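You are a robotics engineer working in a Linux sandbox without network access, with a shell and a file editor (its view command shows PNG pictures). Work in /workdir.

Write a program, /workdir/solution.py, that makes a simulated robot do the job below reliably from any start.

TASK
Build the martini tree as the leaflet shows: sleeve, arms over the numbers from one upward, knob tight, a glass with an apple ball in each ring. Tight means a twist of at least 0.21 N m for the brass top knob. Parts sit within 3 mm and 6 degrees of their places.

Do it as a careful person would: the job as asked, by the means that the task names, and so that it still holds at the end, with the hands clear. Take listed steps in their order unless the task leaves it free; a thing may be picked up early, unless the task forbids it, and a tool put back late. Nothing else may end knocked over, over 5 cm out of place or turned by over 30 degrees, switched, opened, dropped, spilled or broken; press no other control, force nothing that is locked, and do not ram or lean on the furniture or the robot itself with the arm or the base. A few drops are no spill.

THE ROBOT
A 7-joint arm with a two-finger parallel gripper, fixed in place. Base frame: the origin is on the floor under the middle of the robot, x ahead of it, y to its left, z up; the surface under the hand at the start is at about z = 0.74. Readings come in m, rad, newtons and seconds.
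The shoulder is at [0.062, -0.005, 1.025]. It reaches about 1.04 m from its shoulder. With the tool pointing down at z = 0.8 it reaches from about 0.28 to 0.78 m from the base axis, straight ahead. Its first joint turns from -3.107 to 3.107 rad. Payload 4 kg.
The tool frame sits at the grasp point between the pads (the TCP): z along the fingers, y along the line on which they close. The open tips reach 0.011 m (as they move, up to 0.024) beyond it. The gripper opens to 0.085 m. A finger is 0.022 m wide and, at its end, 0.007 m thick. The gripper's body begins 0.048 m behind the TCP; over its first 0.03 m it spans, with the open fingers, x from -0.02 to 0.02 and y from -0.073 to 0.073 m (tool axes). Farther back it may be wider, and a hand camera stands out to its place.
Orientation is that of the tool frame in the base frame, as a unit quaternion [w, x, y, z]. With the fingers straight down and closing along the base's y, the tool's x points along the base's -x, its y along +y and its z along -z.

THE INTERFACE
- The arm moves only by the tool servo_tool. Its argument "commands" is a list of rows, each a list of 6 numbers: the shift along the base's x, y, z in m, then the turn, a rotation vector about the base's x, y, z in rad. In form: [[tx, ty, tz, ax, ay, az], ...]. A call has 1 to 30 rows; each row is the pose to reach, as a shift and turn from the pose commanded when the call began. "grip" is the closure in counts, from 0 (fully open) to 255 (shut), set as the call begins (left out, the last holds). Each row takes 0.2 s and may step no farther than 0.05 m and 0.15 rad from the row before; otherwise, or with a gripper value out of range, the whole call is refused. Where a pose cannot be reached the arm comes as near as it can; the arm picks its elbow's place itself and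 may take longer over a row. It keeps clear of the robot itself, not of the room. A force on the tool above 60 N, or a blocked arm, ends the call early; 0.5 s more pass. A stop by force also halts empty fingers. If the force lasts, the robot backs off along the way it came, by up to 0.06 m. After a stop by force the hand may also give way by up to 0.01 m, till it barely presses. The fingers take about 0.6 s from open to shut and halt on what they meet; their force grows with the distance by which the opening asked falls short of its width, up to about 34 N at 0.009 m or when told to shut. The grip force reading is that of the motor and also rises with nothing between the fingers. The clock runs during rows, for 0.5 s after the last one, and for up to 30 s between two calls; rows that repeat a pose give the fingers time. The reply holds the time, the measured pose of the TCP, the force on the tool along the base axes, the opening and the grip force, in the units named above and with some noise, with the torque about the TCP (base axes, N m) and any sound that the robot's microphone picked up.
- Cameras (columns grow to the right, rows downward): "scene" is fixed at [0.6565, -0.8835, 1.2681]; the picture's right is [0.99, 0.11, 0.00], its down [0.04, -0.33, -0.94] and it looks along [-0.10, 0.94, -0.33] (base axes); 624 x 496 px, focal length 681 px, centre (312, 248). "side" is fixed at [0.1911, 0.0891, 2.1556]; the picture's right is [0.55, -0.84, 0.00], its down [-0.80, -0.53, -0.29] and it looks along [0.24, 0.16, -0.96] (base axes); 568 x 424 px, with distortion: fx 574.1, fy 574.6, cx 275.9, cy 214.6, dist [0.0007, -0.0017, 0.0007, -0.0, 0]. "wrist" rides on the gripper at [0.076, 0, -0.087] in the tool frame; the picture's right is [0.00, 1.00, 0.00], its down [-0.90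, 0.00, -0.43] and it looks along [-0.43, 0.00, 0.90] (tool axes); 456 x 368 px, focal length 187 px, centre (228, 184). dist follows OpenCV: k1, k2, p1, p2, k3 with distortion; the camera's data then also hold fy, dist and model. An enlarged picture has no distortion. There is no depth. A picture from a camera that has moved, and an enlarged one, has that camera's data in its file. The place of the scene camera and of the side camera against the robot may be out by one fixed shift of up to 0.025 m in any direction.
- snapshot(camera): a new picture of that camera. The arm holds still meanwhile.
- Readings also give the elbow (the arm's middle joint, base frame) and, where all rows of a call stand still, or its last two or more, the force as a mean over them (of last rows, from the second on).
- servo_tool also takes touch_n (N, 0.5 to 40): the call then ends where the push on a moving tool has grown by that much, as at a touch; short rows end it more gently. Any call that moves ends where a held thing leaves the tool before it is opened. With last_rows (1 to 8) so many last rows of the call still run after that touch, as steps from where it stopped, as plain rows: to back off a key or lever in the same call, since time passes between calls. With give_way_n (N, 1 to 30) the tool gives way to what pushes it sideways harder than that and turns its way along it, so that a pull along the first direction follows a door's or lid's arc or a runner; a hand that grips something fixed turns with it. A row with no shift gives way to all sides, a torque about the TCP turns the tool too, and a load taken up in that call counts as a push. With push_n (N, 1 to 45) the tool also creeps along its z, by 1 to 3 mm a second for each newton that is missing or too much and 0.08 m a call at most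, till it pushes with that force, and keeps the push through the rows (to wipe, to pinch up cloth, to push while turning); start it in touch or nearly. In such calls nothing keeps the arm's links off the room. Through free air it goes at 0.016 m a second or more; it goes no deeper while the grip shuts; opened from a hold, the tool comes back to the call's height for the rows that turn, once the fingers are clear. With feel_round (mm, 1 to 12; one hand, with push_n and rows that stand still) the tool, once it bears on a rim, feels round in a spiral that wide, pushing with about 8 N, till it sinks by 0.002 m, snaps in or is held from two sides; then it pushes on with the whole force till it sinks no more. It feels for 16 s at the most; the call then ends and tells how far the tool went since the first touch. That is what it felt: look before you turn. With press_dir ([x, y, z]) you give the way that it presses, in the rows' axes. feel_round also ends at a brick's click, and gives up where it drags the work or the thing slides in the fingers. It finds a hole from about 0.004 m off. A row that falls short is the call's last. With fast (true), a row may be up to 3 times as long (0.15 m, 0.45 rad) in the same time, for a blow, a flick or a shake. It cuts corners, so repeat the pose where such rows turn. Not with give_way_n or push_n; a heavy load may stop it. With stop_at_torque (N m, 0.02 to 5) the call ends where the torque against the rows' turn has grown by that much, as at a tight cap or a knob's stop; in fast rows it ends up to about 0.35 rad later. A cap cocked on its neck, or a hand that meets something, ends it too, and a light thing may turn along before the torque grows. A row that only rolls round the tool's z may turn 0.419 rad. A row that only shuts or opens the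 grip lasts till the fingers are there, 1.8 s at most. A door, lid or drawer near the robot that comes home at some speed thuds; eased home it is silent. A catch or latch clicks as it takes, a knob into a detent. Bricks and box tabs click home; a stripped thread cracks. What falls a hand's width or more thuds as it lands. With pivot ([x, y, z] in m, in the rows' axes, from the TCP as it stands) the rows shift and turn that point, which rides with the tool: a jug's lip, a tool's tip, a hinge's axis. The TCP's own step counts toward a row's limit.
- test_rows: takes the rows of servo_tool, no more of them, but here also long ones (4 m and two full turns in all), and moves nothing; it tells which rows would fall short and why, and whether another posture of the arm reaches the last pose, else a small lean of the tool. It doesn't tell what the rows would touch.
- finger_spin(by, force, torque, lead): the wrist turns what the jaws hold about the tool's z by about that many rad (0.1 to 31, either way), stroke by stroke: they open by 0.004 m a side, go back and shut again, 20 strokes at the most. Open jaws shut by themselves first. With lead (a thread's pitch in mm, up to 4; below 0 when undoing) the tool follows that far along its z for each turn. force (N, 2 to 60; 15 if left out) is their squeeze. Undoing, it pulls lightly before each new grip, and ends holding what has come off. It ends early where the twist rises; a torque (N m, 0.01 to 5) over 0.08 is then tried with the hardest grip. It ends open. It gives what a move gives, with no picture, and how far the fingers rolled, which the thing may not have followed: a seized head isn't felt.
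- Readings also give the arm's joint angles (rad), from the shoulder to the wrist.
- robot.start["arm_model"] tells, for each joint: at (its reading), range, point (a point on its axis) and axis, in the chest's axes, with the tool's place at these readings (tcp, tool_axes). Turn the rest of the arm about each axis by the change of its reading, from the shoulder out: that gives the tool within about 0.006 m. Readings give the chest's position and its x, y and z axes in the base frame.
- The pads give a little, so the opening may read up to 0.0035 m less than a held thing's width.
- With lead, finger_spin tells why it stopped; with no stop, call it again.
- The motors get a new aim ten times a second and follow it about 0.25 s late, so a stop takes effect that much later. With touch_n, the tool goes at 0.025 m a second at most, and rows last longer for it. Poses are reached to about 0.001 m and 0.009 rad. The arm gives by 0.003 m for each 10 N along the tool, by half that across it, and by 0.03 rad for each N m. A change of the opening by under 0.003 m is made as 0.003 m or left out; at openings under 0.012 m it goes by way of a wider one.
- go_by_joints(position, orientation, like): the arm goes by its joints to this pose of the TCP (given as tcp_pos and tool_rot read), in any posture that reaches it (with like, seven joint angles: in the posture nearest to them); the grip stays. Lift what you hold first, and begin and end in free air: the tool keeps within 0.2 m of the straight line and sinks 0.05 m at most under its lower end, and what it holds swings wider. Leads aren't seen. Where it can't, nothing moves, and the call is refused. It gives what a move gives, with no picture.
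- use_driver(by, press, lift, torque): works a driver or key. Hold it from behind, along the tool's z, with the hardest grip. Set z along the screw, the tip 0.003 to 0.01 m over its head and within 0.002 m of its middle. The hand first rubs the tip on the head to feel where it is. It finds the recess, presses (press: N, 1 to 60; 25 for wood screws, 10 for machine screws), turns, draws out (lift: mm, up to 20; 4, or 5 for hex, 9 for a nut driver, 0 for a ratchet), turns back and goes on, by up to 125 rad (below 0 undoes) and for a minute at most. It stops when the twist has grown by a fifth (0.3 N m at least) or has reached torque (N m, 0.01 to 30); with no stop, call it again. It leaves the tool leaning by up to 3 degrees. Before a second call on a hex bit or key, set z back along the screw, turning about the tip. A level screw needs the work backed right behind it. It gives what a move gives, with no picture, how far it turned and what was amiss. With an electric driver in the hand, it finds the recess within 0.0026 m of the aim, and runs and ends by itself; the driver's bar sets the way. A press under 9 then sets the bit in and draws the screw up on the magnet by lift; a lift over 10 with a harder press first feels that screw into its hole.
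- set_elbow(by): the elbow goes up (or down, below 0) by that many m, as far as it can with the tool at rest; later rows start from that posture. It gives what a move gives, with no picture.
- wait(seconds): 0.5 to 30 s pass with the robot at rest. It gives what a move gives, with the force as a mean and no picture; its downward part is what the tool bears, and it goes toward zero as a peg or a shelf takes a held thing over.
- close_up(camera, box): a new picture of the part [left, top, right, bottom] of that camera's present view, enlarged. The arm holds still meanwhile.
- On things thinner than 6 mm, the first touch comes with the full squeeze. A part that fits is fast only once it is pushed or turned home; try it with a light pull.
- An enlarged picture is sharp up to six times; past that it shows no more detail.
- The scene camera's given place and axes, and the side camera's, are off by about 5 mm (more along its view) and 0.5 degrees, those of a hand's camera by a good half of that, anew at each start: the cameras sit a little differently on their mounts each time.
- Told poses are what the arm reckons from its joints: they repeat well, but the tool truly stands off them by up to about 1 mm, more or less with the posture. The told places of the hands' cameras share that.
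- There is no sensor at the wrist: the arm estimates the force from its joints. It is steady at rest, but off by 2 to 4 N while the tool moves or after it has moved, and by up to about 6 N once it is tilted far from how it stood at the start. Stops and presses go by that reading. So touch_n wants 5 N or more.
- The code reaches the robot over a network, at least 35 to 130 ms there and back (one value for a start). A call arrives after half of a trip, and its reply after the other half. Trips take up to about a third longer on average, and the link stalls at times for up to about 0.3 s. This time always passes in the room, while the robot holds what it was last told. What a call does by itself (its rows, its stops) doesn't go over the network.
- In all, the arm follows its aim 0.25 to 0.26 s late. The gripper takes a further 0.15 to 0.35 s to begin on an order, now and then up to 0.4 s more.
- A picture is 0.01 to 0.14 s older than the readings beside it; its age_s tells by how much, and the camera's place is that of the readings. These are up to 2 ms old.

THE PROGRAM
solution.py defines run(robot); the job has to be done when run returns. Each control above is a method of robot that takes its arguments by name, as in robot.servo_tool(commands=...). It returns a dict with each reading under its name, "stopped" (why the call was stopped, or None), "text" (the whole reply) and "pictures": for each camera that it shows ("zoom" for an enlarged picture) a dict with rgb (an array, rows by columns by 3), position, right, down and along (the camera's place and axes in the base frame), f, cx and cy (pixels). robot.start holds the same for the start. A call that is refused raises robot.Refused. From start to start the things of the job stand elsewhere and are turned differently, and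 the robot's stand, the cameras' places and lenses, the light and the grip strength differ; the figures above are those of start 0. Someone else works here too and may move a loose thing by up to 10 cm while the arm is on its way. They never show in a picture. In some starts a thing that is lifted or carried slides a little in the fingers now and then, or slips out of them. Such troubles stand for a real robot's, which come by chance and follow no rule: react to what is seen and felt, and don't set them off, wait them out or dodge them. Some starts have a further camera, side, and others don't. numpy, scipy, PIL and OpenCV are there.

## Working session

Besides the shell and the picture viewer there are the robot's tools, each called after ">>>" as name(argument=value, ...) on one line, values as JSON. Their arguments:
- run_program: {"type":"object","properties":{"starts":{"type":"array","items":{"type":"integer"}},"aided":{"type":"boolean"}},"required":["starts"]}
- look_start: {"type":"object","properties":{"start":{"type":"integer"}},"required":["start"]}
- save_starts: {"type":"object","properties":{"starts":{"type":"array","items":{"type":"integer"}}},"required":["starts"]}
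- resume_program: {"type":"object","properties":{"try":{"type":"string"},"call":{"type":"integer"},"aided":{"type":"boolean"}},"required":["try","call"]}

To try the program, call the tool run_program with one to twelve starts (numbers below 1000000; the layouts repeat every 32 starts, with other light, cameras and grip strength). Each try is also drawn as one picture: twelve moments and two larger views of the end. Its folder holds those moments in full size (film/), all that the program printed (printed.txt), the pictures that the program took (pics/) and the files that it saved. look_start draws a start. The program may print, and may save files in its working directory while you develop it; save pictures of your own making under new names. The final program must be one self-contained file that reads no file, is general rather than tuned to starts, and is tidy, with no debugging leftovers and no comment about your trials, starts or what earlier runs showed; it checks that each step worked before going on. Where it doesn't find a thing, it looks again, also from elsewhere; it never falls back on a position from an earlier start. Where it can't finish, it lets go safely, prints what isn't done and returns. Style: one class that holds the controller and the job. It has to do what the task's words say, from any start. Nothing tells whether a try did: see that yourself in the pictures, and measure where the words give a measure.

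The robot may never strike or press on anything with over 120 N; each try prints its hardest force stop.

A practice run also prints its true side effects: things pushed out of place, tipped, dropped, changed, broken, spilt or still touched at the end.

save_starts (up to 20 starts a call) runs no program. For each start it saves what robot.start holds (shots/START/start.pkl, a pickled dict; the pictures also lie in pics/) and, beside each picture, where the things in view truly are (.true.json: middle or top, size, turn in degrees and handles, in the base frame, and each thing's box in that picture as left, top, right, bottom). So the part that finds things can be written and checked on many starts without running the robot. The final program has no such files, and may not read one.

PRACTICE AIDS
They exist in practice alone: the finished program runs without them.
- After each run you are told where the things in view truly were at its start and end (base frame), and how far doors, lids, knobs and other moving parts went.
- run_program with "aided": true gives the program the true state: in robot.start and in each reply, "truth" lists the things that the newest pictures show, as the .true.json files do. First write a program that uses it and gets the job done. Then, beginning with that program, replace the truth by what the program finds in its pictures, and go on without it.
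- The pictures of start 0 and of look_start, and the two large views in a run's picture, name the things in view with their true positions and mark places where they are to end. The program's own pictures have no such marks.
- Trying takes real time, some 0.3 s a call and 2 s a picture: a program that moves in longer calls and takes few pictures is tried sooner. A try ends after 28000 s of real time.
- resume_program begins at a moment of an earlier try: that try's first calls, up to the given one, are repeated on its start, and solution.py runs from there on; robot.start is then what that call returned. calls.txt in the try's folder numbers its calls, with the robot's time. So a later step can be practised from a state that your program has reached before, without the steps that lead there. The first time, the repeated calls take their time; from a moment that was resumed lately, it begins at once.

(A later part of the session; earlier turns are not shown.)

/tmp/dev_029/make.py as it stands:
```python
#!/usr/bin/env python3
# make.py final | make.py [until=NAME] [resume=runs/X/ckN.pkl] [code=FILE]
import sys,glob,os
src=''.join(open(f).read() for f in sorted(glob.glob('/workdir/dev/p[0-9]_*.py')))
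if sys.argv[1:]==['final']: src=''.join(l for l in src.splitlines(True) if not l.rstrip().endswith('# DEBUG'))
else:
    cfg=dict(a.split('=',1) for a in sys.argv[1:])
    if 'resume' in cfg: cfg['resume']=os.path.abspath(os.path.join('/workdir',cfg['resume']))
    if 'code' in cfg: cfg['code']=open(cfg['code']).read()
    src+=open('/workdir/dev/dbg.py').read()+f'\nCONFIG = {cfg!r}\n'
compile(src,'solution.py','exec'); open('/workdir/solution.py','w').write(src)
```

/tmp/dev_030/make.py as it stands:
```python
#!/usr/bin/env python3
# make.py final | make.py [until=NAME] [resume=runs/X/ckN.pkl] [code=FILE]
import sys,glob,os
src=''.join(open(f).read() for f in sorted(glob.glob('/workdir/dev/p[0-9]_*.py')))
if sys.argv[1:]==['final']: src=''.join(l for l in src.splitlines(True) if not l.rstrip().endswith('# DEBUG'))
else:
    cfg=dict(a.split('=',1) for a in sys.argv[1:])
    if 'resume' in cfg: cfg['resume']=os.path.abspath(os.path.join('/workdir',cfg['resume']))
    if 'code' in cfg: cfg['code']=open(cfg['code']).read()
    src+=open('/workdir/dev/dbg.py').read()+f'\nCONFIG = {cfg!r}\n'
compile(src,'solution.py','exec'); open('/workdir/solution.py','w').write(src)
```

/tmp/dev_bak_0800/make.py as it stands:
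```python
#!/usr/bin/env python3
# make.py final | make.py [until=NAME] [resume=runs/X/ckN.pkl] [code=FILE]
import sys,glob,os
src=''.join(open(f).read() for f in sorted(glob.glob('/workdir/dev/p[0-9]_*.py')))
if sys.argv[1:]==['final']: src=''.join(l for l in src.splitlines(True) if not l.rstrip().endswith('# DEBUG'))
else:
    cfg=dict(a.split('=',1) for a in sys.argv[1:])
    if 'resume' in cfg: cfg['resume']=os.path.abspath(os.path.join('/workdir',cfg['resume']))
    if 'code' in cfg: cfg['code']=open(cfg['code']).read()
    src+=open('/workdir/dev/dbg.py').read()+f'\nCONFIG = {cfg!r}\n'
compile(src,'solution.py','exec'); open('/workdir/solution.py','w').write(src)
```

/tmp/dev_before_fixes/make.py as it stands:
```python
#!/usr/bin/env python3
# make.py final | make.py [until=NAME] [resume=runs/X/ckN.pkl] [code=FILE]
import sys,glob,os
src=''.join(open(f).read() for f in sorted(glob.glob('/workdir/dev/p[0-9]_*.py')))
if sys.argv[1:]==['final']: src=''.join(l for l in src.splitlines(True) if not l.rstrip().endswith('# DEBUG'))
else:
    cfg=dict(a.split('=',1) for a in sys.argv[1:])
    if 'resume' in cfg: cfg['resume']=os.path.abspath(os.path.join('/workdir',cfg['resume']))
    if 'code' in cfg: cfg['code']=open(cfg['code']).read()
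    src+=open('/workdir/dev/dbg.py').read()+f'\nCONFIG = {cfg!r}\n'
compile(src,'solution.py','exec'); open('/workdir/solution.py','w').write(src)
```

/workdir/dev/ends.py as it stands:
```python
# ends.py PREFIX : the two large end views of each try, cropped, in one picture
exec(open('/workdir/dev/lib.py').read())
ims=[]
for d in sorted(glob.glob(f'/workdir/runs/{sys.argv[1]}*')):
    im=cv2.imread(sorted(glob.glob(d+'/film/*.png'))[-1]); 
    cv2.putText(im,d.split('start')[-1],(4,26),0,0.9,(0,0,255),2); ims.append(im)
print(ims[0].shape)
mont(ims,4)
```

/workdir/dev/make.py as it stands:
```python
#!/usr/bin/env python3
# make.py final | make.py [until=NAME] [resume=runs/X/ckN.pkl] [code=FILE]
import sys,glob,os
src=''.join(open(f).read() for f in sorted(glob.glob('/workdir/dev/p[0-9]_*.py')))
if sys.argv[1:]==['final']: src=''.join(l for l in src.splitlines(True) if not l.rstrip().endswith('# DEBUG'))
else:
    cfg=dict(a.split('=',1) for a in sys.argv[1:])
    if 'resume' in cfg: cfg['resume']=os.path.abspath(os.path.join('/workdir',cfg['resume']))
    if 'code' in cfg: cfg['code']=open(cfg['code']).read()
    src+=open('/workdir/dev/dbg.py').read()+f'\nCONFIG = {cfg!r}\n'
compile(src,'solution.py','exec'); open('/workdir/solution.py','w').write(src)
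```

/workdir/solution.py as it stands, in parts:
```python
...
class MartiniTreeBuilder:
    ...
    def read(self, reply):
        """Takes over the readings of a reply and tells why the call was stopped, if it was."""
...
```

```bash
cd /workdir; sed -n 1490,1977p solution.py
```

```text
        """The cost of a path for how close the hand comes to the things far, that it has no business with."""
        opening = width + SLACK[thing.kind]
        spare = 0.0015 * (thing is not self.held)  # for a grip that turns out otherwise than planned
        if self.headroom(path, width) < 0.0005 + spare or self.elbow_room(joints, far) < FOREARM:
            return np.inf
        tools = between(path)
        tools = tools[np.argsort(tools[:, 2, 3])]
        room = self.clearance(tools, opening, far, 0.02)
        if room < 0.0015 + spare or self.clearance(tools, opening, near, 0.004) < 0.001 + spare:
            return np.inf
        return 4 * (1 - room / 0.02) ** 2

    @staticmethod
    def brushes(kind, frames, obstacles):
        """Whether a part touches the obstacles in any of these poses."""
        points = np.vstack([carry(frame, cloud(kind)) for frame in frames])
        return obstacles.query(points, distance_upper_bound=0.004)[0].min() < 0.002

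    def plan_placing(self, thing, grip, width, goal, joints, limit=np.inf):
        """The cheapest way to take a part, held in this grip, to one of a goal's seats and to let go; or None."""
        indices = np.flatnonzero(suits(goal, goal.seats, grip))
        if not len(indices):
            return None
        indices, asides = np.tile(indices, len(goal.asides)), np.repeat(goal.asides, len(indices))
        seats = goal.seats[indices]
        tools = self.base.pose @ seats @ inv(grip)
        backward = unit(np.cross(tools[:, :3, 1], UP)) - tools[:, :3, 2] * (1, 1, 0)
        lookout = pose(goal.rise * UP + asides[:, None] * backward) @ tools
        setting = swinging_down(self.base.pose @ seats) @ tools if goal.ways is ON_ITS_RING else [tools]
        paths = np.stack([lookout, lifted(tools, goal.rise), lifted(tools, goal.rise / 2), *setting,
                          setting[-1] @ pose(-RETREAT[thing.kind] * UP)], 1)
        joints, costs = postures(paths, joints)
        costs += 3 * (1 - abs(seats[:, 2, 2])) ** 0.5 + 5 * abs(tools[:, 2, 1]) + 100 * (asides[0] - asides)
        costs += self.whim(len(costs))
        near = self.obstacles(goal.hosts, [])
        far = self.obstacles(without(self.tree() + self.loose, thing, *goal.hosts))
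        around = far if goal.ways else self.obstacles(without(self.loose, thing))
        best = None
        for i in np.argsort(costs):
            if costs[i] >= limit:
                break
            cost = costs[i] + self.tightness(thing, width, paths[i], joints[i], near, far)
            if (cost < limit and not self.brushes(thing.kind, [lookout[i] @ grip], far)
                    and not self.brushes(thing.kind, lifted(tools[i] @ grip, np.c_[[0, 0.02, 0.05]]), around)
                    and (goal.then is None or self.leads_on(thing.kind, seats[i], goal))):
                best = Record(cost=cost, index=indices[i], seat=seats[i], path=paths[i], joints=joints[i], goal=goal)
                limit = cost - 0.3
        return best

    def plan_pick(self, thing, goal, limit=np.inf, enough=5):
        """The cheapest grip on a part with which it can be taken to a goal; or None."""
        attitudes = goal.seats[np.unique(goal.seats[:, 2, :3].round(2), axis=0, return_index=True)[1]]
        options = [Record(grip=grip, width=width, cost=cost + extra, away=away, tool=thing.pose @ tool)
                   for tool, width, cost in holds(thing, [6, *range(-168, 181, 12)] if goal.lean > 0.2 else [0])
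                   if goal.least_costs.get(likeness_of(thing.kind, grip := in_hand(thing.kind, inv(tool))), 0) < np.inf
                   and suits(goal, attitudes, grip).any()
                   for away, extra in ways_off(thing.pose @ tool)]
        if not options:
            return None
        paths = np.array([pose(np.outer((LIFT, LIFT / 2, 0), option.away)) @ option.tool for option in options])
        joints, costs = postures(paths, self.joints)
        costs += [option.cost for option in options] + self.whim(len(costs))
        near = self.obstacles([thing], [])
        far = self.obstacles(without(self.tree() + self.loose, thing))
        best = None
        for i in np.argsort(costs):
            if costs[i] + 0.6 >= limit or not enough:
                break
            option, key = options[i], likeness_of(thing.kind, options[i].grip)
            least = goal.least_costs.get(key, 0.6)  # of placing the part with such a grip, as far as that is known
            if costs[i] + least >= limit:
                continue
            cost = costs[i] + self.tightness(thing, option.width, paths[i], joints[i], near, far)
            if cost + least < limit and (any(part is thing for part in self.mounted) or not self.brushes(
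                    thing.kind, pose(np.outer(np.linspace(0.02, LIFT, 7), option.away)) @ thing.pose, far)):
                placing = self.plan_placing(thing, option.grip, option.width, goal, joints[i, 0], limit - cost)
                goal.least_costs[key] = placing.cost - 0.3 if placing else limit - cost
                if placing:
                    best = Record(cost=cost + placing.cost, thing=thing, width=option.width, away=option.away,
                                  path=paths[i], joints=joints[i], placing=placing)
                    limit, enough = best.cost, enough - 1
        return best

    def goals(self, kind):
        """Where a part is to go if it is due; failing that, where it can be set down to be gripped anew."""
        due, number = self.undone()[0]
        if kind == due:
            seat = self.goal(kind, number)
            halfway = self.parking(kind, seat)
            goals = [seat, halfway, self.parking(kind, halfway)]
            if kind == "arm":
                turning = self.parking(kind, None, ON_ITS_RING)
                goals = [seat, turning, halfway, self.parking(kind, turning)]
            yield from goals
            self.setbacks += 1
        yield self.parking(kind)

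    def choose(self):
        """The best plan to pick up a loose part of the kind that is due, or first one that is in the way."""
        due, centre = self.undone()[0][0], self.base.pose[:3, 3]
        wanted = [thing for thing in self.loose if thing.kind == due]
        under_crown = [thing for thing in self.loose if norm((surface(thing) - centre)[:, :2], axis=1).min() < CROWN]
        near = [thing for thing in self.loose if any(0 < norm(middle(thing) - middle(one)) < 0.12 for one in wanted)]
        for things, kind in product((under_crown * (due == "arm"), wanted, near), KIT):
            things = [thing for thing in things if thing.kind == kind]
            for goal in self.goals(kind) if things else ():
                best = None
                for thing in things:
                    best = self.plan_pick(thing, goal, best.cost if best else np.inf) or best
                if best:
                    return best
        self.in_doubt = True
        raise Mishap(f"found no {due} that can be gripped")

    # ----------------------------------------------------------------------------------- handling

    def grasp(self, plan):
        """Closes the fingers on a part, looking at it on the way down."""
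        thing, target = plan.thing, plan.path[-1]
        self.travel(plan.path[0], plan.joints[0])
        self.set_opening(plan.width + SLACK[thing.kind])
        self.way_out, self.in_doubt = self.tool, True
        self.check_around(thing)
        for height in (0.025, 0):
            self.watch_base()
            before = thing.pose
            if not self.measure(thing, [self.close_up(surface(thing))], (0.002, 0.002, 0.001), 0.012):
                raise Mishap(f"the {thing.kind} is not where it was")
            pinch = carry(inv(before) @ target, fingertip(plan.width) * UP)[2] * UP
            target = shifted(target, carry(thing.pose, pinch) - carry(before, pinch),
                             np.cross(before[:3, 2], thing.pose[:3, 2]), carry(before, pinch))
            self.move(pose(height * plan.away) @ target, touch=8)
        self.set_opening(plan.width - SQUEEZE[thing.kind])
        thing.grip, thing.width, thing.setbacks = in_hand(thing.kind, inv(self.tool) @ thing.pose), plan.width, 0
        self.loose, self.mounted = without(self.loose, thing), without(self.mounted, thing)
        thing.source = Record(above=plan.path[0], joints=plan.joints[0], tool=self.tool, grip=thing.grip)
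        self.held = thing
        if not self.holding() or abs(self.opening + 0.001 - plan.width) > 0.004:
            self.let_go()
            raise Mishap(f"the fingers did not close on the {thing.kind}")
        self.in_doubt = False

    def pick(self, plan):
        """Takes up a loose part and sees how it lies in the hand."""
        self.grasp(plan)
        self.move(pose(LIFT * plan.away) @ self.tool, step=0.012)
        self.look_at_hand(anew=True)

    def check_around(self, thing):
        """Makes sure that what stood round a part is still in its place."""
        near = [other for other in without(self.loose, thing) if norm(middle(other) - middle(thing)) < 0.12]
        view = self.close_up(np.vstack([surface(other) for other in near + [thing]]))
        for other in near:
            if (in_sight(view, surface(other)[::8]).mean() > 0.9 and self.setbacks < 3
                    and self.is_gone(other, [view], (0.002, 0.002, 0.0001), 0.002)):
                raise Mishap(f"a {other.kind} near the {thing.kind} is not where it was")

    def look_at_hand(self, anew=False):
        """Measures how the held part lies in the hand; unless it has just been taken, it should lie as before."""
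        thing, before = self.held, self.held.grip
        if not self.holding():
            raise Mishap(f"the {thing.kind} has slipped out of the fingers")
        view = self.close_up(carry(self.tool @ before, cloud(thing.kind)), 0.006)
        turns = turn("z", np.array([0, -12, 12, -24, 24, 36] if anew and thing.kind == "sleeve" else [0]) * DEG)
        pinch = carry(self.tool, (fingertip(thing.width) - 0.008) * UP)
        swings = [*product([0], (0, -7, 7, -14, 14, -22, 22, -30, 30)), *product((-5, 5, -10, 10), [0])]
        slips = [(-drop * UP, swing) for drop, swing in product((0, 0.005, 0.01), swings)]
        slips += [(self.tool[:3, ::2] @ shift, (0, 0)) for shift in product(np.linspace(-0.009, 0.009, 7), repeat=2)]
        for tried in (slips[:1], slips):
            guesses = [shifted(self.tool @ before @ turned, shift, self.tool[:3, :2] @ swing * DEG, pinch)
                       for (shift, swing), turned in product(tried, turns)] + [self.tool @ thing.source.grip]
            thing.pose = guesses[0]
            seen = self.measure(thing, [view], 0.002, 0.06 if thing.kind == "glass" else 0.03, 0.08, guesses=guesses)
            if thing.score > (0.8 if thing.kind == "arm" else SURE[thing.kind]):  # an arm's tilt may show in little
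                break
        if not seen:
            raise Mishap(f"cannot make out the {thing.kind} in the hand")
        if thing.kind == "sleeve" and abs((inv(before) @ self.eye_in_hand)[2, 3] - SLEEVE / 2) < 0.05:
            spin = inv(self.tool @ before) @ thing.pose  # with its bore out of sight, no turn of it can be seen
            thing.pose = thing.pose @ turn("z", -np.arctan2(spin[1, 0], spin[0, 0]))
        thing.grip = in_hand(thing.kind, inv(self.tool) @ thing.pose)
        swing, shift = norm((thing.grip - before)[:3, 2:], axis=0)
        if not anew and (shift > 0.008 or swing > 0.1):
            raise Mishap(f"the {thing.kind} has slid in the fingers")

    def look_at_base(self, *views):
        if not self.measure(self.base, views, (0.002, 0.002, 1e-5), 1e-5, 0.001):
            self.disc = None
            raise Mishap("the base is not where it was")
        self.base.pose = turned_to_marks(self.base.pose, views)

    def let_go(self):
        """Opens the fingers and draws them back; until it is seen again, the part may lie anywhere."""
        thing, self.held, self.in_doubt = self.held, None, True
        thing.pose = self.tool @ thing.grip
        self.set_opening(thing.width + SLACK[thing.kind])
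        self.way_out = self.tool @ pose(-RETREAT[thing.kind] * UP)
        self.move(self.way_out, step=0.012)
        return thing

    def over(self, seat, height):
        """The tool pose that has the held part at a height over its seat."""
        return lifted(self.base.pose @ seat, height) @ inv(self.held.grip)

    def height_over(self, seat):
        return (self.tool @ self.held.grip - self.base.pose @ seat)[2, 3]

    def lower(self, seat, height, force=6, step=0.01):
        """Lowers the held part to a height over its seat; tells how far over that it has come to stand."""
        target, opening = self.over(seat, height), self.held.width + SLACK[self.held.kind]
        if self.clearance(between([self.tool, target], 0.006), opening, self.obstacles(), 0.001) <= 0:
            raise Mishap(f"the {self.held.kind} lies so in the fingers that the hand would touch something")
        self.slide(target, step, force)
        if not self.holding():
            raise Mishap(f"the {self.held.kind} has slipped out of the fingers")
        return self.height_over(seat) - height

    def thread(self, seat, entry, lookout=None):
        """Feels the held part past the edge that it meets at this height over its seat.

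        As a miss may shift it in the fingers, it is looked at before each try: on the spot, or else from a lookout.
        """
        for attempt in range(8):
            aim = pose(0.0007 * attempt ** 0.5 * heading(2.4 * attempt)) @ seat
            if lookout is None:
                self.lower(aim, entry + 0.004)
                self.look_at_hand()
            else:
                if attempt:
                    self.move(self.way_out, touch=8)
                    self.move(lookout, touch=8)
                    self.look_at_hand()
                self.way_out = self.over(aim, entry + 0.025)
                self.move(self.way_out, touch=8)
                self.lower(aim, entry + 0.004)
            short = self.lower(aim, entry - 0.015, 5, 0.003)
            if short < 0.005 or short < 0.009 and self.lower(aim, entry - 0.015, 8, 0.003) < 0.005:
                return
        raise Mishap(f"the {self.held.kind} does not go in")

    def come_over_rod(self, plan):
        """Measures the rod's top from aside, then brings the held part over it."""
        top = carry(self.base.pose, corners(0.012, SHOULDER))
        self.look_at_base(self.close_up(surface(self.base)), self.close_up(top))
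        self.way_out = self.over(plan.seat, plan.goal.rise)
        self.move(self.way_out)
        self.look_at_hand()

    def stack(self, plan):
        """Guides the held sleeve or arm down the rod."""
        self.come_over_rod(plan)
        self.thread(plan.seat, SHOULDER - carry(plan.seat, cloud(self.held.kind))[:, 2].min())
        if self.lower(plan.seat, -0.001, 10) > 0.003 and self.lower(plan.seat, -0.001, 20) > 0.008:
            raise Mishap(f"the {self.held.kind} sticks on the rod")

    def screw_on(self, plan):
        """Sets the held knob on the stud and turns it tight."""
        self.come_over_rod(plan)
        for attempt in range(8):
            aim = pose(0.0007 * attempt ** 0.5 * heading(2.4 * attempt)) @ plan.seat
            self.lower(aim, 0.004)
            self.look_at_hand()
            if self.lower(aim, -0.009, 6, 0.003) < 0.0055:
                return self.tighten(plan)
        raise Mishap("the knob does not go on the stud")

    def twist(self):
        """Turns the knob on a little with the hardest grip and tells the twist: the torque that letting go ends."""
        self.set_opening(0)
        self.move(self.tool @ turn("z", 0.12))
        wound = self.reply["torque"][2]
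        self.set_opening(self.held.width + SLACK["knob"])
        return wound - self.reply["torque"][2]

    def tighten(self, plan):
        """Spins the knob between the fingers down the stud until it is tight on the arms."""
        for _ in range(6):
            stopped = self.read(self.robot.finger_spin(by=31, lead=PITCH_MM, torque=1.35 * TIGHT)) or ""
            self.way_out = lifted(self.tool, 0.05)
            if stopped:
                break
            self.slide(lifted(self.tool, -self.height_over(self.rest("knob", plan.goal.number))), touch=8)
        self.tight = "rose to the torque" in stopped or any(self.twist() > 1.1 * TIGHT for _ in range(3))

    def hang(self, plan):
        """Lowers the held glass, foot first, through an arm's ring."""
        arm = self.part_on_tree("arm", plan.goal.number)
        view = self.close_up(carry(arm.pose, circle(RING_OUTER, 0, RING_AT)[:, :3]))
        if self.is_gone(arm, [view], (0.002, 0.002, 0.0003), 0.003, guesses=arm.pose @ PLAY):
            self.disc = None
            raise Mishap("the ring is not where it was")
        seat = self.seats("glass", plan.goal.number)[plan.index]
        self.thread(seat, GLASS_WAIST, lookout=self.tool)  # its faint foot does not show against the ring
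        self.settle(plan)

    def settle(self, plan):
        """Sets the held glass upright into the ring round its stem; it is not drawn out again: its foot may catch."""
        seat = min(self.seats("glass", plan.goal.number), key=lambda seat: norm(self.over(seat, 0) - self.tool))
        with suppress(Mishap):
            self.lower(seat, 0.012, 5)
            self.look_at_hand()
        with suppress(Mishap):
            if self.lower(seat, 0, 5, 0.004) > 0.004:
                self.lower(seat, 0, 7, 0.004)

    def fill(self, plan):
        """Brings the held ball into the mouth of a glass."""
        glass = self.part_on_tree("glass", plan.goal.number)
        if self.is_gone(glass, [self.close_up(surface(glass))], (0.002, 0.002, 0.001)):
            self.disc = None
            raise Mishap("the glass is not where it was")
        seat = self.seats("ball", plan.goal.number)[plan.index]
        if all(self.lower(seat, 0, force) > 0.003 for force in (5, 7)):
            raise Mishap("the hand met something over the glass")

    def rest(self, kind, number):
        """The pose in the base's frame that a part has on the finished tree."""
        if kind == "knob":
            return pose((DISC + SLEEVE + KIT["arm"] * HUB) * UP)
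        if kind == "ball":
            return pose(carry(self.part_on_tree("glass", number).seat, BALL_SEAT * UP))
        return self.seats(kind, number)[0]

    def note_if_seated(self, kind, number, views):
        """Counts a part as mounted if the views show it in its place on the tree; a knob that is higher is slack."""
        thing = Record(kind=kind, number=number, pose=self.base.pose @ self.rest(kind, number))
        guesses = lifted(thing.pose, np.c_[[0, 0.004, 0.008, 0.012] if kind == "knob" else [0]])
        if not self.measure(thing, views, (0.001, 0.001, 0.0005), 0.05 if kind == "glass" else 0.003, guesses=guesses):
            return False
        if kind == "knob" and thing.pose[2, 3] > guesses[0, 2, 3] + 0.0035:
            self.tight = False
        self.mounted.append(thing)
        return True

    def mount(self, plan, work):
        """Does this work with the held part on the tree, lets go and sees that the part is in its place."""
        kind, number = self.held.kind, plan.goal.number
        self.reviewed = False
        work(plan)
        self.let_go()
        view = self.close_up(carry(self.base.pose @ self.rest(kind, number), cloud(kind)))
        if not self.note_if_seated(kind, number, [view]):
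            raise Mishap(f"the {kind} is not in its place on the tree")

    def park(self, plan):
        """Sets the held part down on the table, lets go and sees how it lies."""
        with suppress(Mishap):
            self.look_at_hand()
        self.lower(plan.seat, -0.001)
        thing = self.let_go()
        self.loose.append(thing)
        view = self.close_up(surface(thing))
        if not any(self.measure(thing, [view], 0.003, 0.05, 0.2, reach) for reach in (0.003, 0.007)):
            raise Mishap(f"the {thing.kind} is not where it was let go")

    def turn_over(self, plan):
        """Stands an arm that is held from below on its ring, and lays it flat while its hub turns in the fingers."""
        self.look_at_hand()
        self.lower(plan.seat, -0.001)
        for tool in swinging_down(self.base.pose @ plan.seat[None])[1:, 0] @ self.tool:
            self.slide(tool, 0.008, touch=20)
        self.let_go()

    def put_back(self):
        """Sets the held part down where it was taken, or, if there is no way there, on what is under it."""
        source = self.held.source
        try:
            self.travel(source.above, source.joints)
            self.slide(lifted(source.tool, -0.002), touch=6)
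        except NoWay:
            self.slide(lifted(self.tool, TABLE - self.tool[2, 3]), touch=6)
        self.let_go()

    def put_down(self):
        """Takes the held part to the tree, or else to the table; after some setbacks with it, it is set down anyhow."""
        thing, in_doubt = self.held, self.in_doubt
        goals = self.goals(thing.kind) if thing.setbacks < 3 else [self.parking(thing.kind)] * (thing.setbacks < 6)
        plans = (self.plan_placing(thing, thing.grip, thing.width, goal, self.joints) for goal in goals)
        plan = next(filter(None, plans), None)
        if plan is None:
            self.put_back()
            raise Mishap(f"found no place for the {thing.kind}")
        self.travel(plan.path[0], plan.joints[0])
        self.way_out = self.tool
        if plan.goal.ways is PARKED:
            self.park(plan)
        elif plan.goal.ways is ON_ITS_RING:
            self.turn_over(plan)
            in_doubt = True
        else:
            self.look_at_hand()
            self.mount(plan, {"knob": self.screw_on, "glass": self.hang, "ball": self.fill}.get(thing.kind, self.stack))
        self.in_doubt = in_doubt

    def amiss(self):
        """The parts on the tree that need a hand: a knob that is not tight, and glasses that hang askew."""
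        askew = min(ASKEW + 0.5 * DEG * self.mendings, 6 * DEG)
        return [thing for thing in self.mounted if thing.kind == "knob" and not self.tight
                or thing.kind == "glass" and thing.pose[2, 2] < np.cos(askew)]

    def mend(self, thing):
        """Takes hold of a part on the tree again, to tighten it or to set it upright."""
        self.setbacks += 1
        self.mendings += 1
        plan = self.plan_pick(thing, self.goal(thing.kind, thing.number))
        if plan is None:
            self.in_doubt = True
            raise Mishap(f"found no grip on the {thing.kind} on the tree")
        self.grasp(plan)
        self.mount(plan.placing, self.tighten if thing.kind == "knob" else self.settle)
        self.in_doubt = False

    # ------------------------------------------------------------------------------------ the job

    def look_into_glass(self, number):
        """Views from close over a glass on the tree; seen aslant, the edges of its ring can pass for a ball."""
        glass = self.part_on_tree("glass", number)
        self.go_to_see(middle(glass), 0.25 * UP, surface(glass)[::10])
        return [self.close_up(surface(glass))]

    def review_tree(self):
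        """Looks at the tree from three sides to see which parts are on it, and gives the views."""
        centre = self.base.pose[:3, 3]
        crown = centre + np.vstack([circle(CROWN, height)[:, :3] for height in (0, ROD_TOP)])
        views = self.from_three_sides(centre, crown)
        self.look_at_base(*views)
        for thing in self.tree()[1:]:
            if thing.kind == "arm":
                self.measure(thing, views, (0.0005, 0.0005, 0.0003), 0.003, guesses=thing.pose @ PLAY)
            if thing.kind in ("glass", "ball") and self.is_gone(thing, views, 0.001, 0.05):
                self.mounted = without(self.mounted, thing)
        undone = self.undone()
        for kind, number in [step for step in undone if step == undone[0] or step[0] == undone[0][0] == "ball"]:
            if self.missing(kind, self.loose) > 0:
                self.note_if_seated(kind, number, self.look_into_glass(number) if kind == "ball" else views)
        self.reviewed = True
        return views

    def advance(self):
        """Does the next thing that has to be done."""
        if self.disc is None:
            self.find_base()
        elif self.held:
            self.put_down()
        elif self.in_doubt:
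            self.survey()
        elif not self.reviewed and self.undone()[:1] in ([("glass", 0)], [("ball", 0)], []):
            self.review_tree()
        elif self.amiss():
            self.mend(self.amiss()[0])
        else:
            self.pick(self.choose())

    def back_out(self):
        """Gets the hand into free air after a mishap."""
        self.setbacks += 1
        self.read(self.robot.wait(seconds=0.5))
        if self.held and not self.holding():
            self.set_opening(self.held.width + SLACK[self.held.kind])
            self.held, self.in_doubt = None, True
        if self.held:
            self.held.setbacks += 1
        if self.way_out is not None and self.slide(self.way_out, 0.01, 8 if self.held else 20) and self.held:
            with suppress(Mishap):
                self.let_go()  # it has caught on something

    def build(self):
        """Works until the tree is seen to be complete or nothing more comes of it, and says what is left undone."""
        fewest, fruitless = len(STEPS), 0
        while (self.undone() or self.amiss() or not self.reviewed) and fruitless < 40:
            try:
                self.advance()
            except (Mishap, self.robot.Refused) as mishap:
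                print(f"Trying again: {str(mishap).split(';')[0]}.")
                self.back_out()
            fruitless += 1
            if len(self.undone()) < fewest:
                fewest, fruitless, self.setbacks = len(self.undone()), 0, 0
        if self.held:
            with suppress(Mishap, self.robot.Refused):
                self.put_back()
        left = self.undone() + [(part.kind, part.number) for part in self.amiss()]
        left = [f"{kind} {number + 1}" for kind, number in left]
        print(f"Not done: {', '.join(left)}." if left else "The martini tree is built.")


def run(robot):
    MartiniTreeBuilder(robot).build()
```

```bash
cd /workdir; python - <<'E'
import re,glob
for f in sorted(glob.glob('dev/p[0-9]_*.py')):
    s=open(f).read()
    t=re.sub(r'\n{4,}','\n\n\n',s)
    if t!=s: print('blank fixed',f); open(f,'w').write(t)
E
python dev/make.py final
python - <<'E'
import ast,re
s=open('/workdir/solution.py').read()
print('triple blank:',[s[:m.start()].count('\n') for m in re.finditer(r'\n{4,}',s)])
t=ast.parse(s)
names=[]
for n in ast.walk(t):
    if isinstance(n,(ast.FunctionDef,ast.ClassDef)): names.append(n.name)
for n in t.body:
    if isinstance(n,ast.Assign):
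        names+= [x.id for tt in n.targets for x in ast.walk(tt) if isinstance(x,ast.Name)]
    if isinstance(n,(ast.Import,ast.ImportFrom)): names+=[a.asname or a.name for a in n.names]
print('unused:',[n for n in names if len(re.findall(r'\b'+n+r'\b',s))<2])
attrs=set(re.findall(r'self\.(\w+)',s))
print('attrs once:',[a for a in attrs if len(re.findall(r'\b'+a+r'\b',s))<2])
# unused locals
for fn in ast.walk(t):
    if isinstance(fn,ast.FunctionDef):
        st={x.id for x in ast.walk(fn) if isinstance(x,ast.Name) and isinstance(x.ctx,ast.Store)}|{a.arg for a in fn.args.args}
        ld={x.id for x in ast.walk(fn) if isinstance(x,ast.Name) and isinstance(x.ctx,ast.Load)}
        u=st-ld-{'_','self'}
        if u: print(fn.name,u)
E
grep -l Traceback runs/04*/printed.txt runs/03*/printed.txt 2>/dev/null; grep -n "except\|try:" dev/dbg.py; grep -c DEBUG dev/p[0-9]_*.py; df -h /workdir | tail -1
```

```text
triple blank: [418]
unused: ['run', '__init__']
attrs once: []
16:            try:
18:            except self.Refused as e:
96:    try:
98:    except Exception:
dev/p1_head.py:0
dev/p2_see.py:0
dev/p3_grip.py:0
dev/p4_move.py:0
dev/p5_look.py:3
dev/p6_plan.py:0
dev/p7_job.py:2
/dev/vda        252G   11G   71G  13% /
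```

```bash
cd /workdir; python dev/ends.py 046; dev/lg 046_start123 560 730 170 | head -80
```

```text
(400, 640, 3)
 560 1051.6 sv [ 15.6 4.4 -54.1 -4.9 0.7 -11.9] {'touch_n': 8} -> p[855. -82.7 801.4] F[ 1.8 -2.1 -2.1] w68.4/0
 562 1055.2 SEE 128 glass 0.60 d[ 0.5 -0.9 0.5] r[-0. 0. -0.5] at[843.3 -3.7 756.1] tilt 83.3
 563 1055.2 sv [ 6.3 1.1 -23.6 -1.4 -2.2 -9.5] {'touch_n': 8} -> p[860.9 -81.6 778.4] F[ 1.2 -1.3 -1.3] w68.4/0
 564 1057.4 sv [0. 0. 0. 0. 0. 0.] {'grip': 110} -> p[860.8 -81.5 777.8] F[ 1.7 -0.4 -1. ] w54.3/17
 565 1058.6 sv [-19.9 -6.4 77.6 2.4 3.1 3.5] {} -> p[841.3 -87.8 855.3] F[ 1.5 0.7 -1.6] w54.3/18
 566 1060.8 SEE 129 glass(held) 0.65 d[0.7 1.2 1.2] r[1.1 0.6 1.3] at[823.2 -9.1 835.9] tilt 84.5
 566 1060.8 CHECKPOINT ck566 STEP glass 4 held glass
 572 1071.3 SEE 130 glass(held) 0.58 d[ 0.6 -2.1 1.2] r[-0.6 1. 0.2] at[205.4 558.1 821. ] tilt 84.9
 573 1071.3 sv [ -0.7 1.5 -61.8 5.8 -14.6 -2.9] {'touch_n': 6} -> p[274.5 599.3 778.7] F[ 2.2 -0.4 -1.9] w54.3/18
 574 1075.1 sv [0. 0. 0. 0. 0. 0.] {'grip': 51} -> p[274.5 599.5 777.8] F[ 1.5 -0.2 -1.9] w68.4/0
 575 1076.2 sv [-14.6 -10.3 68. -6.6 3.6 1.6] {} -> p[259.8 589.6 846.1] F[ 1. -0.7 -2.6] w68.4/0
 576 1078.2 SEE 131 glass 0.16 NOT THERE d[0. 0. 0.] r[0. 0. 0.] at[204.5 559.2 759. ] tilt 84.5
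 576 1078.2 SEE 132 glass 0.16 NOT THERE d[0. 0. 0.] r[0. 0. 0.] at[204.5 559.2 759. ] tilt 84.5
 576 1078.2 MISHAP the glass is not where it was let go
 578 1080.0 sv [ 0.1 -0. 0. 2.6 -0.6 0.4] {'touch_n': 20} -> p[259.8 589.6 845.9] F[ 1. -0.7 -2.5] w68.4/0
 578 1081.0 CHECKPOINT ck578 STEP glass 4 
 590 1105.6 SEE 133 base 0.84 d[-0. 0. -0.] r[ 0. 0. -0.] at[577.9 254.9 739.8] tilt 0.0
 590 1105.6 SEE 134 arm 0.67 d[-0.1 0.7 0.1] r[ 0. -0. -0.1] at[578.2 254. 823.4] tilt 0.2
 590 1105.6 SEE 135 arm 0.61 d[0. 0.2 0. ] r[ 0. 0. -0.4] at[578.4 254.1 851.3] tilt 0.1
 590 1105.6 SEE 136 arm 0.62 d[-0.4 0.2 -0.1] r[-0. 0. 0.4] at[578.8 254.5 879.6] tilt 0.1
 590 1105.6 SEE 137 arm 0.62 d[-1.3 -0.5 0.1] r[-0.1 0. 0.6] at[578.9 254.8 907.1] tilt 0.4
 590 1105.6 SEE 138 arm 0.73 d[-0. -0. 0.] r[ 0. -0. -0.1] at[578.2 254.3 935.1] tilt 0.2
 590 1105.6 SEE 139 glass 0.69 d[0. 1.5 1.2] r[ 0.3 0.2 -0. ] at[600. 335.8 758.7] tilt 0.2
 590 1105.6 SEE 140 glass 0.56 d[0.5 0.6 1.1] r[0.5 0.1 0. ] at[508.1 300.9 786.5] tilt 0.4
 590 1105.6 SEE 141 glass 0.64 d[-0.4 0.8 0.8] r[ 0.8 -0.3 0. ] at[513.3 204.7 814.8] tilt 2.0
 590 1105.6 SEE 142 glass 0.68 d[ 0. -0.1 0.8] r[-0.3 -1.4 0.3] at[610.8 174.2 842.5] tilt 1.7
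 653 1160.0 SEE 143 glass 0.40 d[ 2.7 -7.5 -1.3] r[ 0.1 -0.2 -2.4] at[206.2 553.5 757.5] tilt 84.3
 653 1160.0 STOCK 5 b0.79[701. -29. 757.]<1 b0.72[639. -62. 757.]<3 b0.72[739. -10. 757.]<1 b0.70[ 709. -105. 756.]<1 b0.60[622. 29. 758.]<6
 716 1222.0 STOCK 1 g0.39[ 926. -372. 759.]<74
 716 1222.0 CHECKPOINT ck716 STEP glass 4 
 716 1222.0 MISHAP found no glass that can be gripped
 717 1228.8 CHECKPOINT ck717 STEP glass 4 
 729 1250.7 SEE 144 base 0.85 d[ 0.2 -0. -0. ] r[ 0. 0. -0.] at[578.1 254.8 739.8] tilt 0.0
 729 1250.7 SEE 145 arm 0.68 d[-0.4 0.2 0. ] r[ 0. -0. -0.3] at[578. 254.1 823.5] tilt 0.2
 729 1250.7 SEE 146 arm 0.60 d[-0.2 -0. 0. ] r[ 0. 0. -0.1] at[578.3 254. 851.3] tilt 0.1
 729 1250.7 SEE 147 arm 0.62 d[-0.2 0.2 -0.1] r[-0. -0. 0.2] at[578.8 254.7 879.5] tilt 0.1
 729 1250.7 SEE 148 arm 0.61 d[-0.5 -0.1 0.1] r[-0. 0. 0.2] at[578.5 254.7 907.2] tilt 0.4
 729 1250.7 SEE 149 arm 0.74 d[-0. 0. -0.] r[ 0. -0. 0.] at[578.3 254.3 935.1] tilt 0.2
 729 1250.7 SEE 150 glass 0.69 d[-0.3 -0. 0.7] r[-0.4 0.3 -0. ] at[599.6 335.4 759.5] tilt 0.7
 729 1250.7 SEE 151 glass 0.56 d[-0.2 0. 0.3] r[0.1 0.1 0. ] at[508. 301. 786.8] tilt 0.2
 729 1250.7 SEE 152 glass 0.63 d[-0.2 0.2 0.5] r[ 0. -0.1 -0. ] at[513.4 204.9 815.3] tilt 2.1
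 729 1250.7 SEE 153 glass 0.67 d[-0.7 0.2 -0.1] r[0.6 1.4 0. ] at[609. 174.9 842.4] tilt 0.3
```

```bash
cd /workdir; python - <<'E'
s=open('dev/make.py').read()
s=s.replace("compile(src,","import re; src=re.sub(r'\\n{4,}','\\n\\n\\n',src)\ncompile(src,")
open('dev/make.py','w').write(s)
E
python dev/make.py final; sed -n 414,424p solution.py; grep -n DEBUG dev/p[0-9]_*.py; wc -l solution.py; md5sum solution.py
```

```text
def sample(image, pixels):
    """Interpolated values of an image at an array of columns and rows."""
    flat = pixels.reshape(1, -1, 2).astype(np.float32)
    values = [cv2.remap(image, flat[:, first:first + 30000], None, cv2.INTER_LINEAR, borderMode=cv2.BORDER_REPLICATE)
              for first in range(0, flat.shape[1], 30000)]
    return np.hstack(values).reshape(pixels.shape[:-1] + image.shape[2:])


def edge_field(image):
    """The colour gradient with its angle doubled, so that it has no sign, and the level of its noise."""
    smooth = cv2.GaussianBlur(image, (0, 0), 0.7)
dev/p5_look.py:129:        self.log(f"BASE score {score:.2f} numbers {likeness:.2f} {numbers / DEG}")  # DEBUG
dev/p5_look.py:152:        self.log(f"WATCH here {likeness[49:52, 78:83].max():.2f} best {likeness.max():.2f} {np.array(cv2.minMaxLoc(likeness)[3]) - (80, 50)} {'hidden' * int(hidden)}")  # DEBUG
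dev/p5_look.py:224:        self.log(f'CALIBRATED {difference(np.eye(4), self.mount_error) * 1000} fingers {self.tool_error[:3, 3] * 1000} base {self.base.pose[:3, 3] * 1000}')  # DEBUG
dev/p7_job.py:361:                self.log(f"MISHAP {mishap}")  # DEBUG
dev/p7_job.py:363:                if CONFIG.get("strict"): return  # DEBUG
1976 solution.py
ca2cca1738be6355f4ea111707c610b5  solution.py
```

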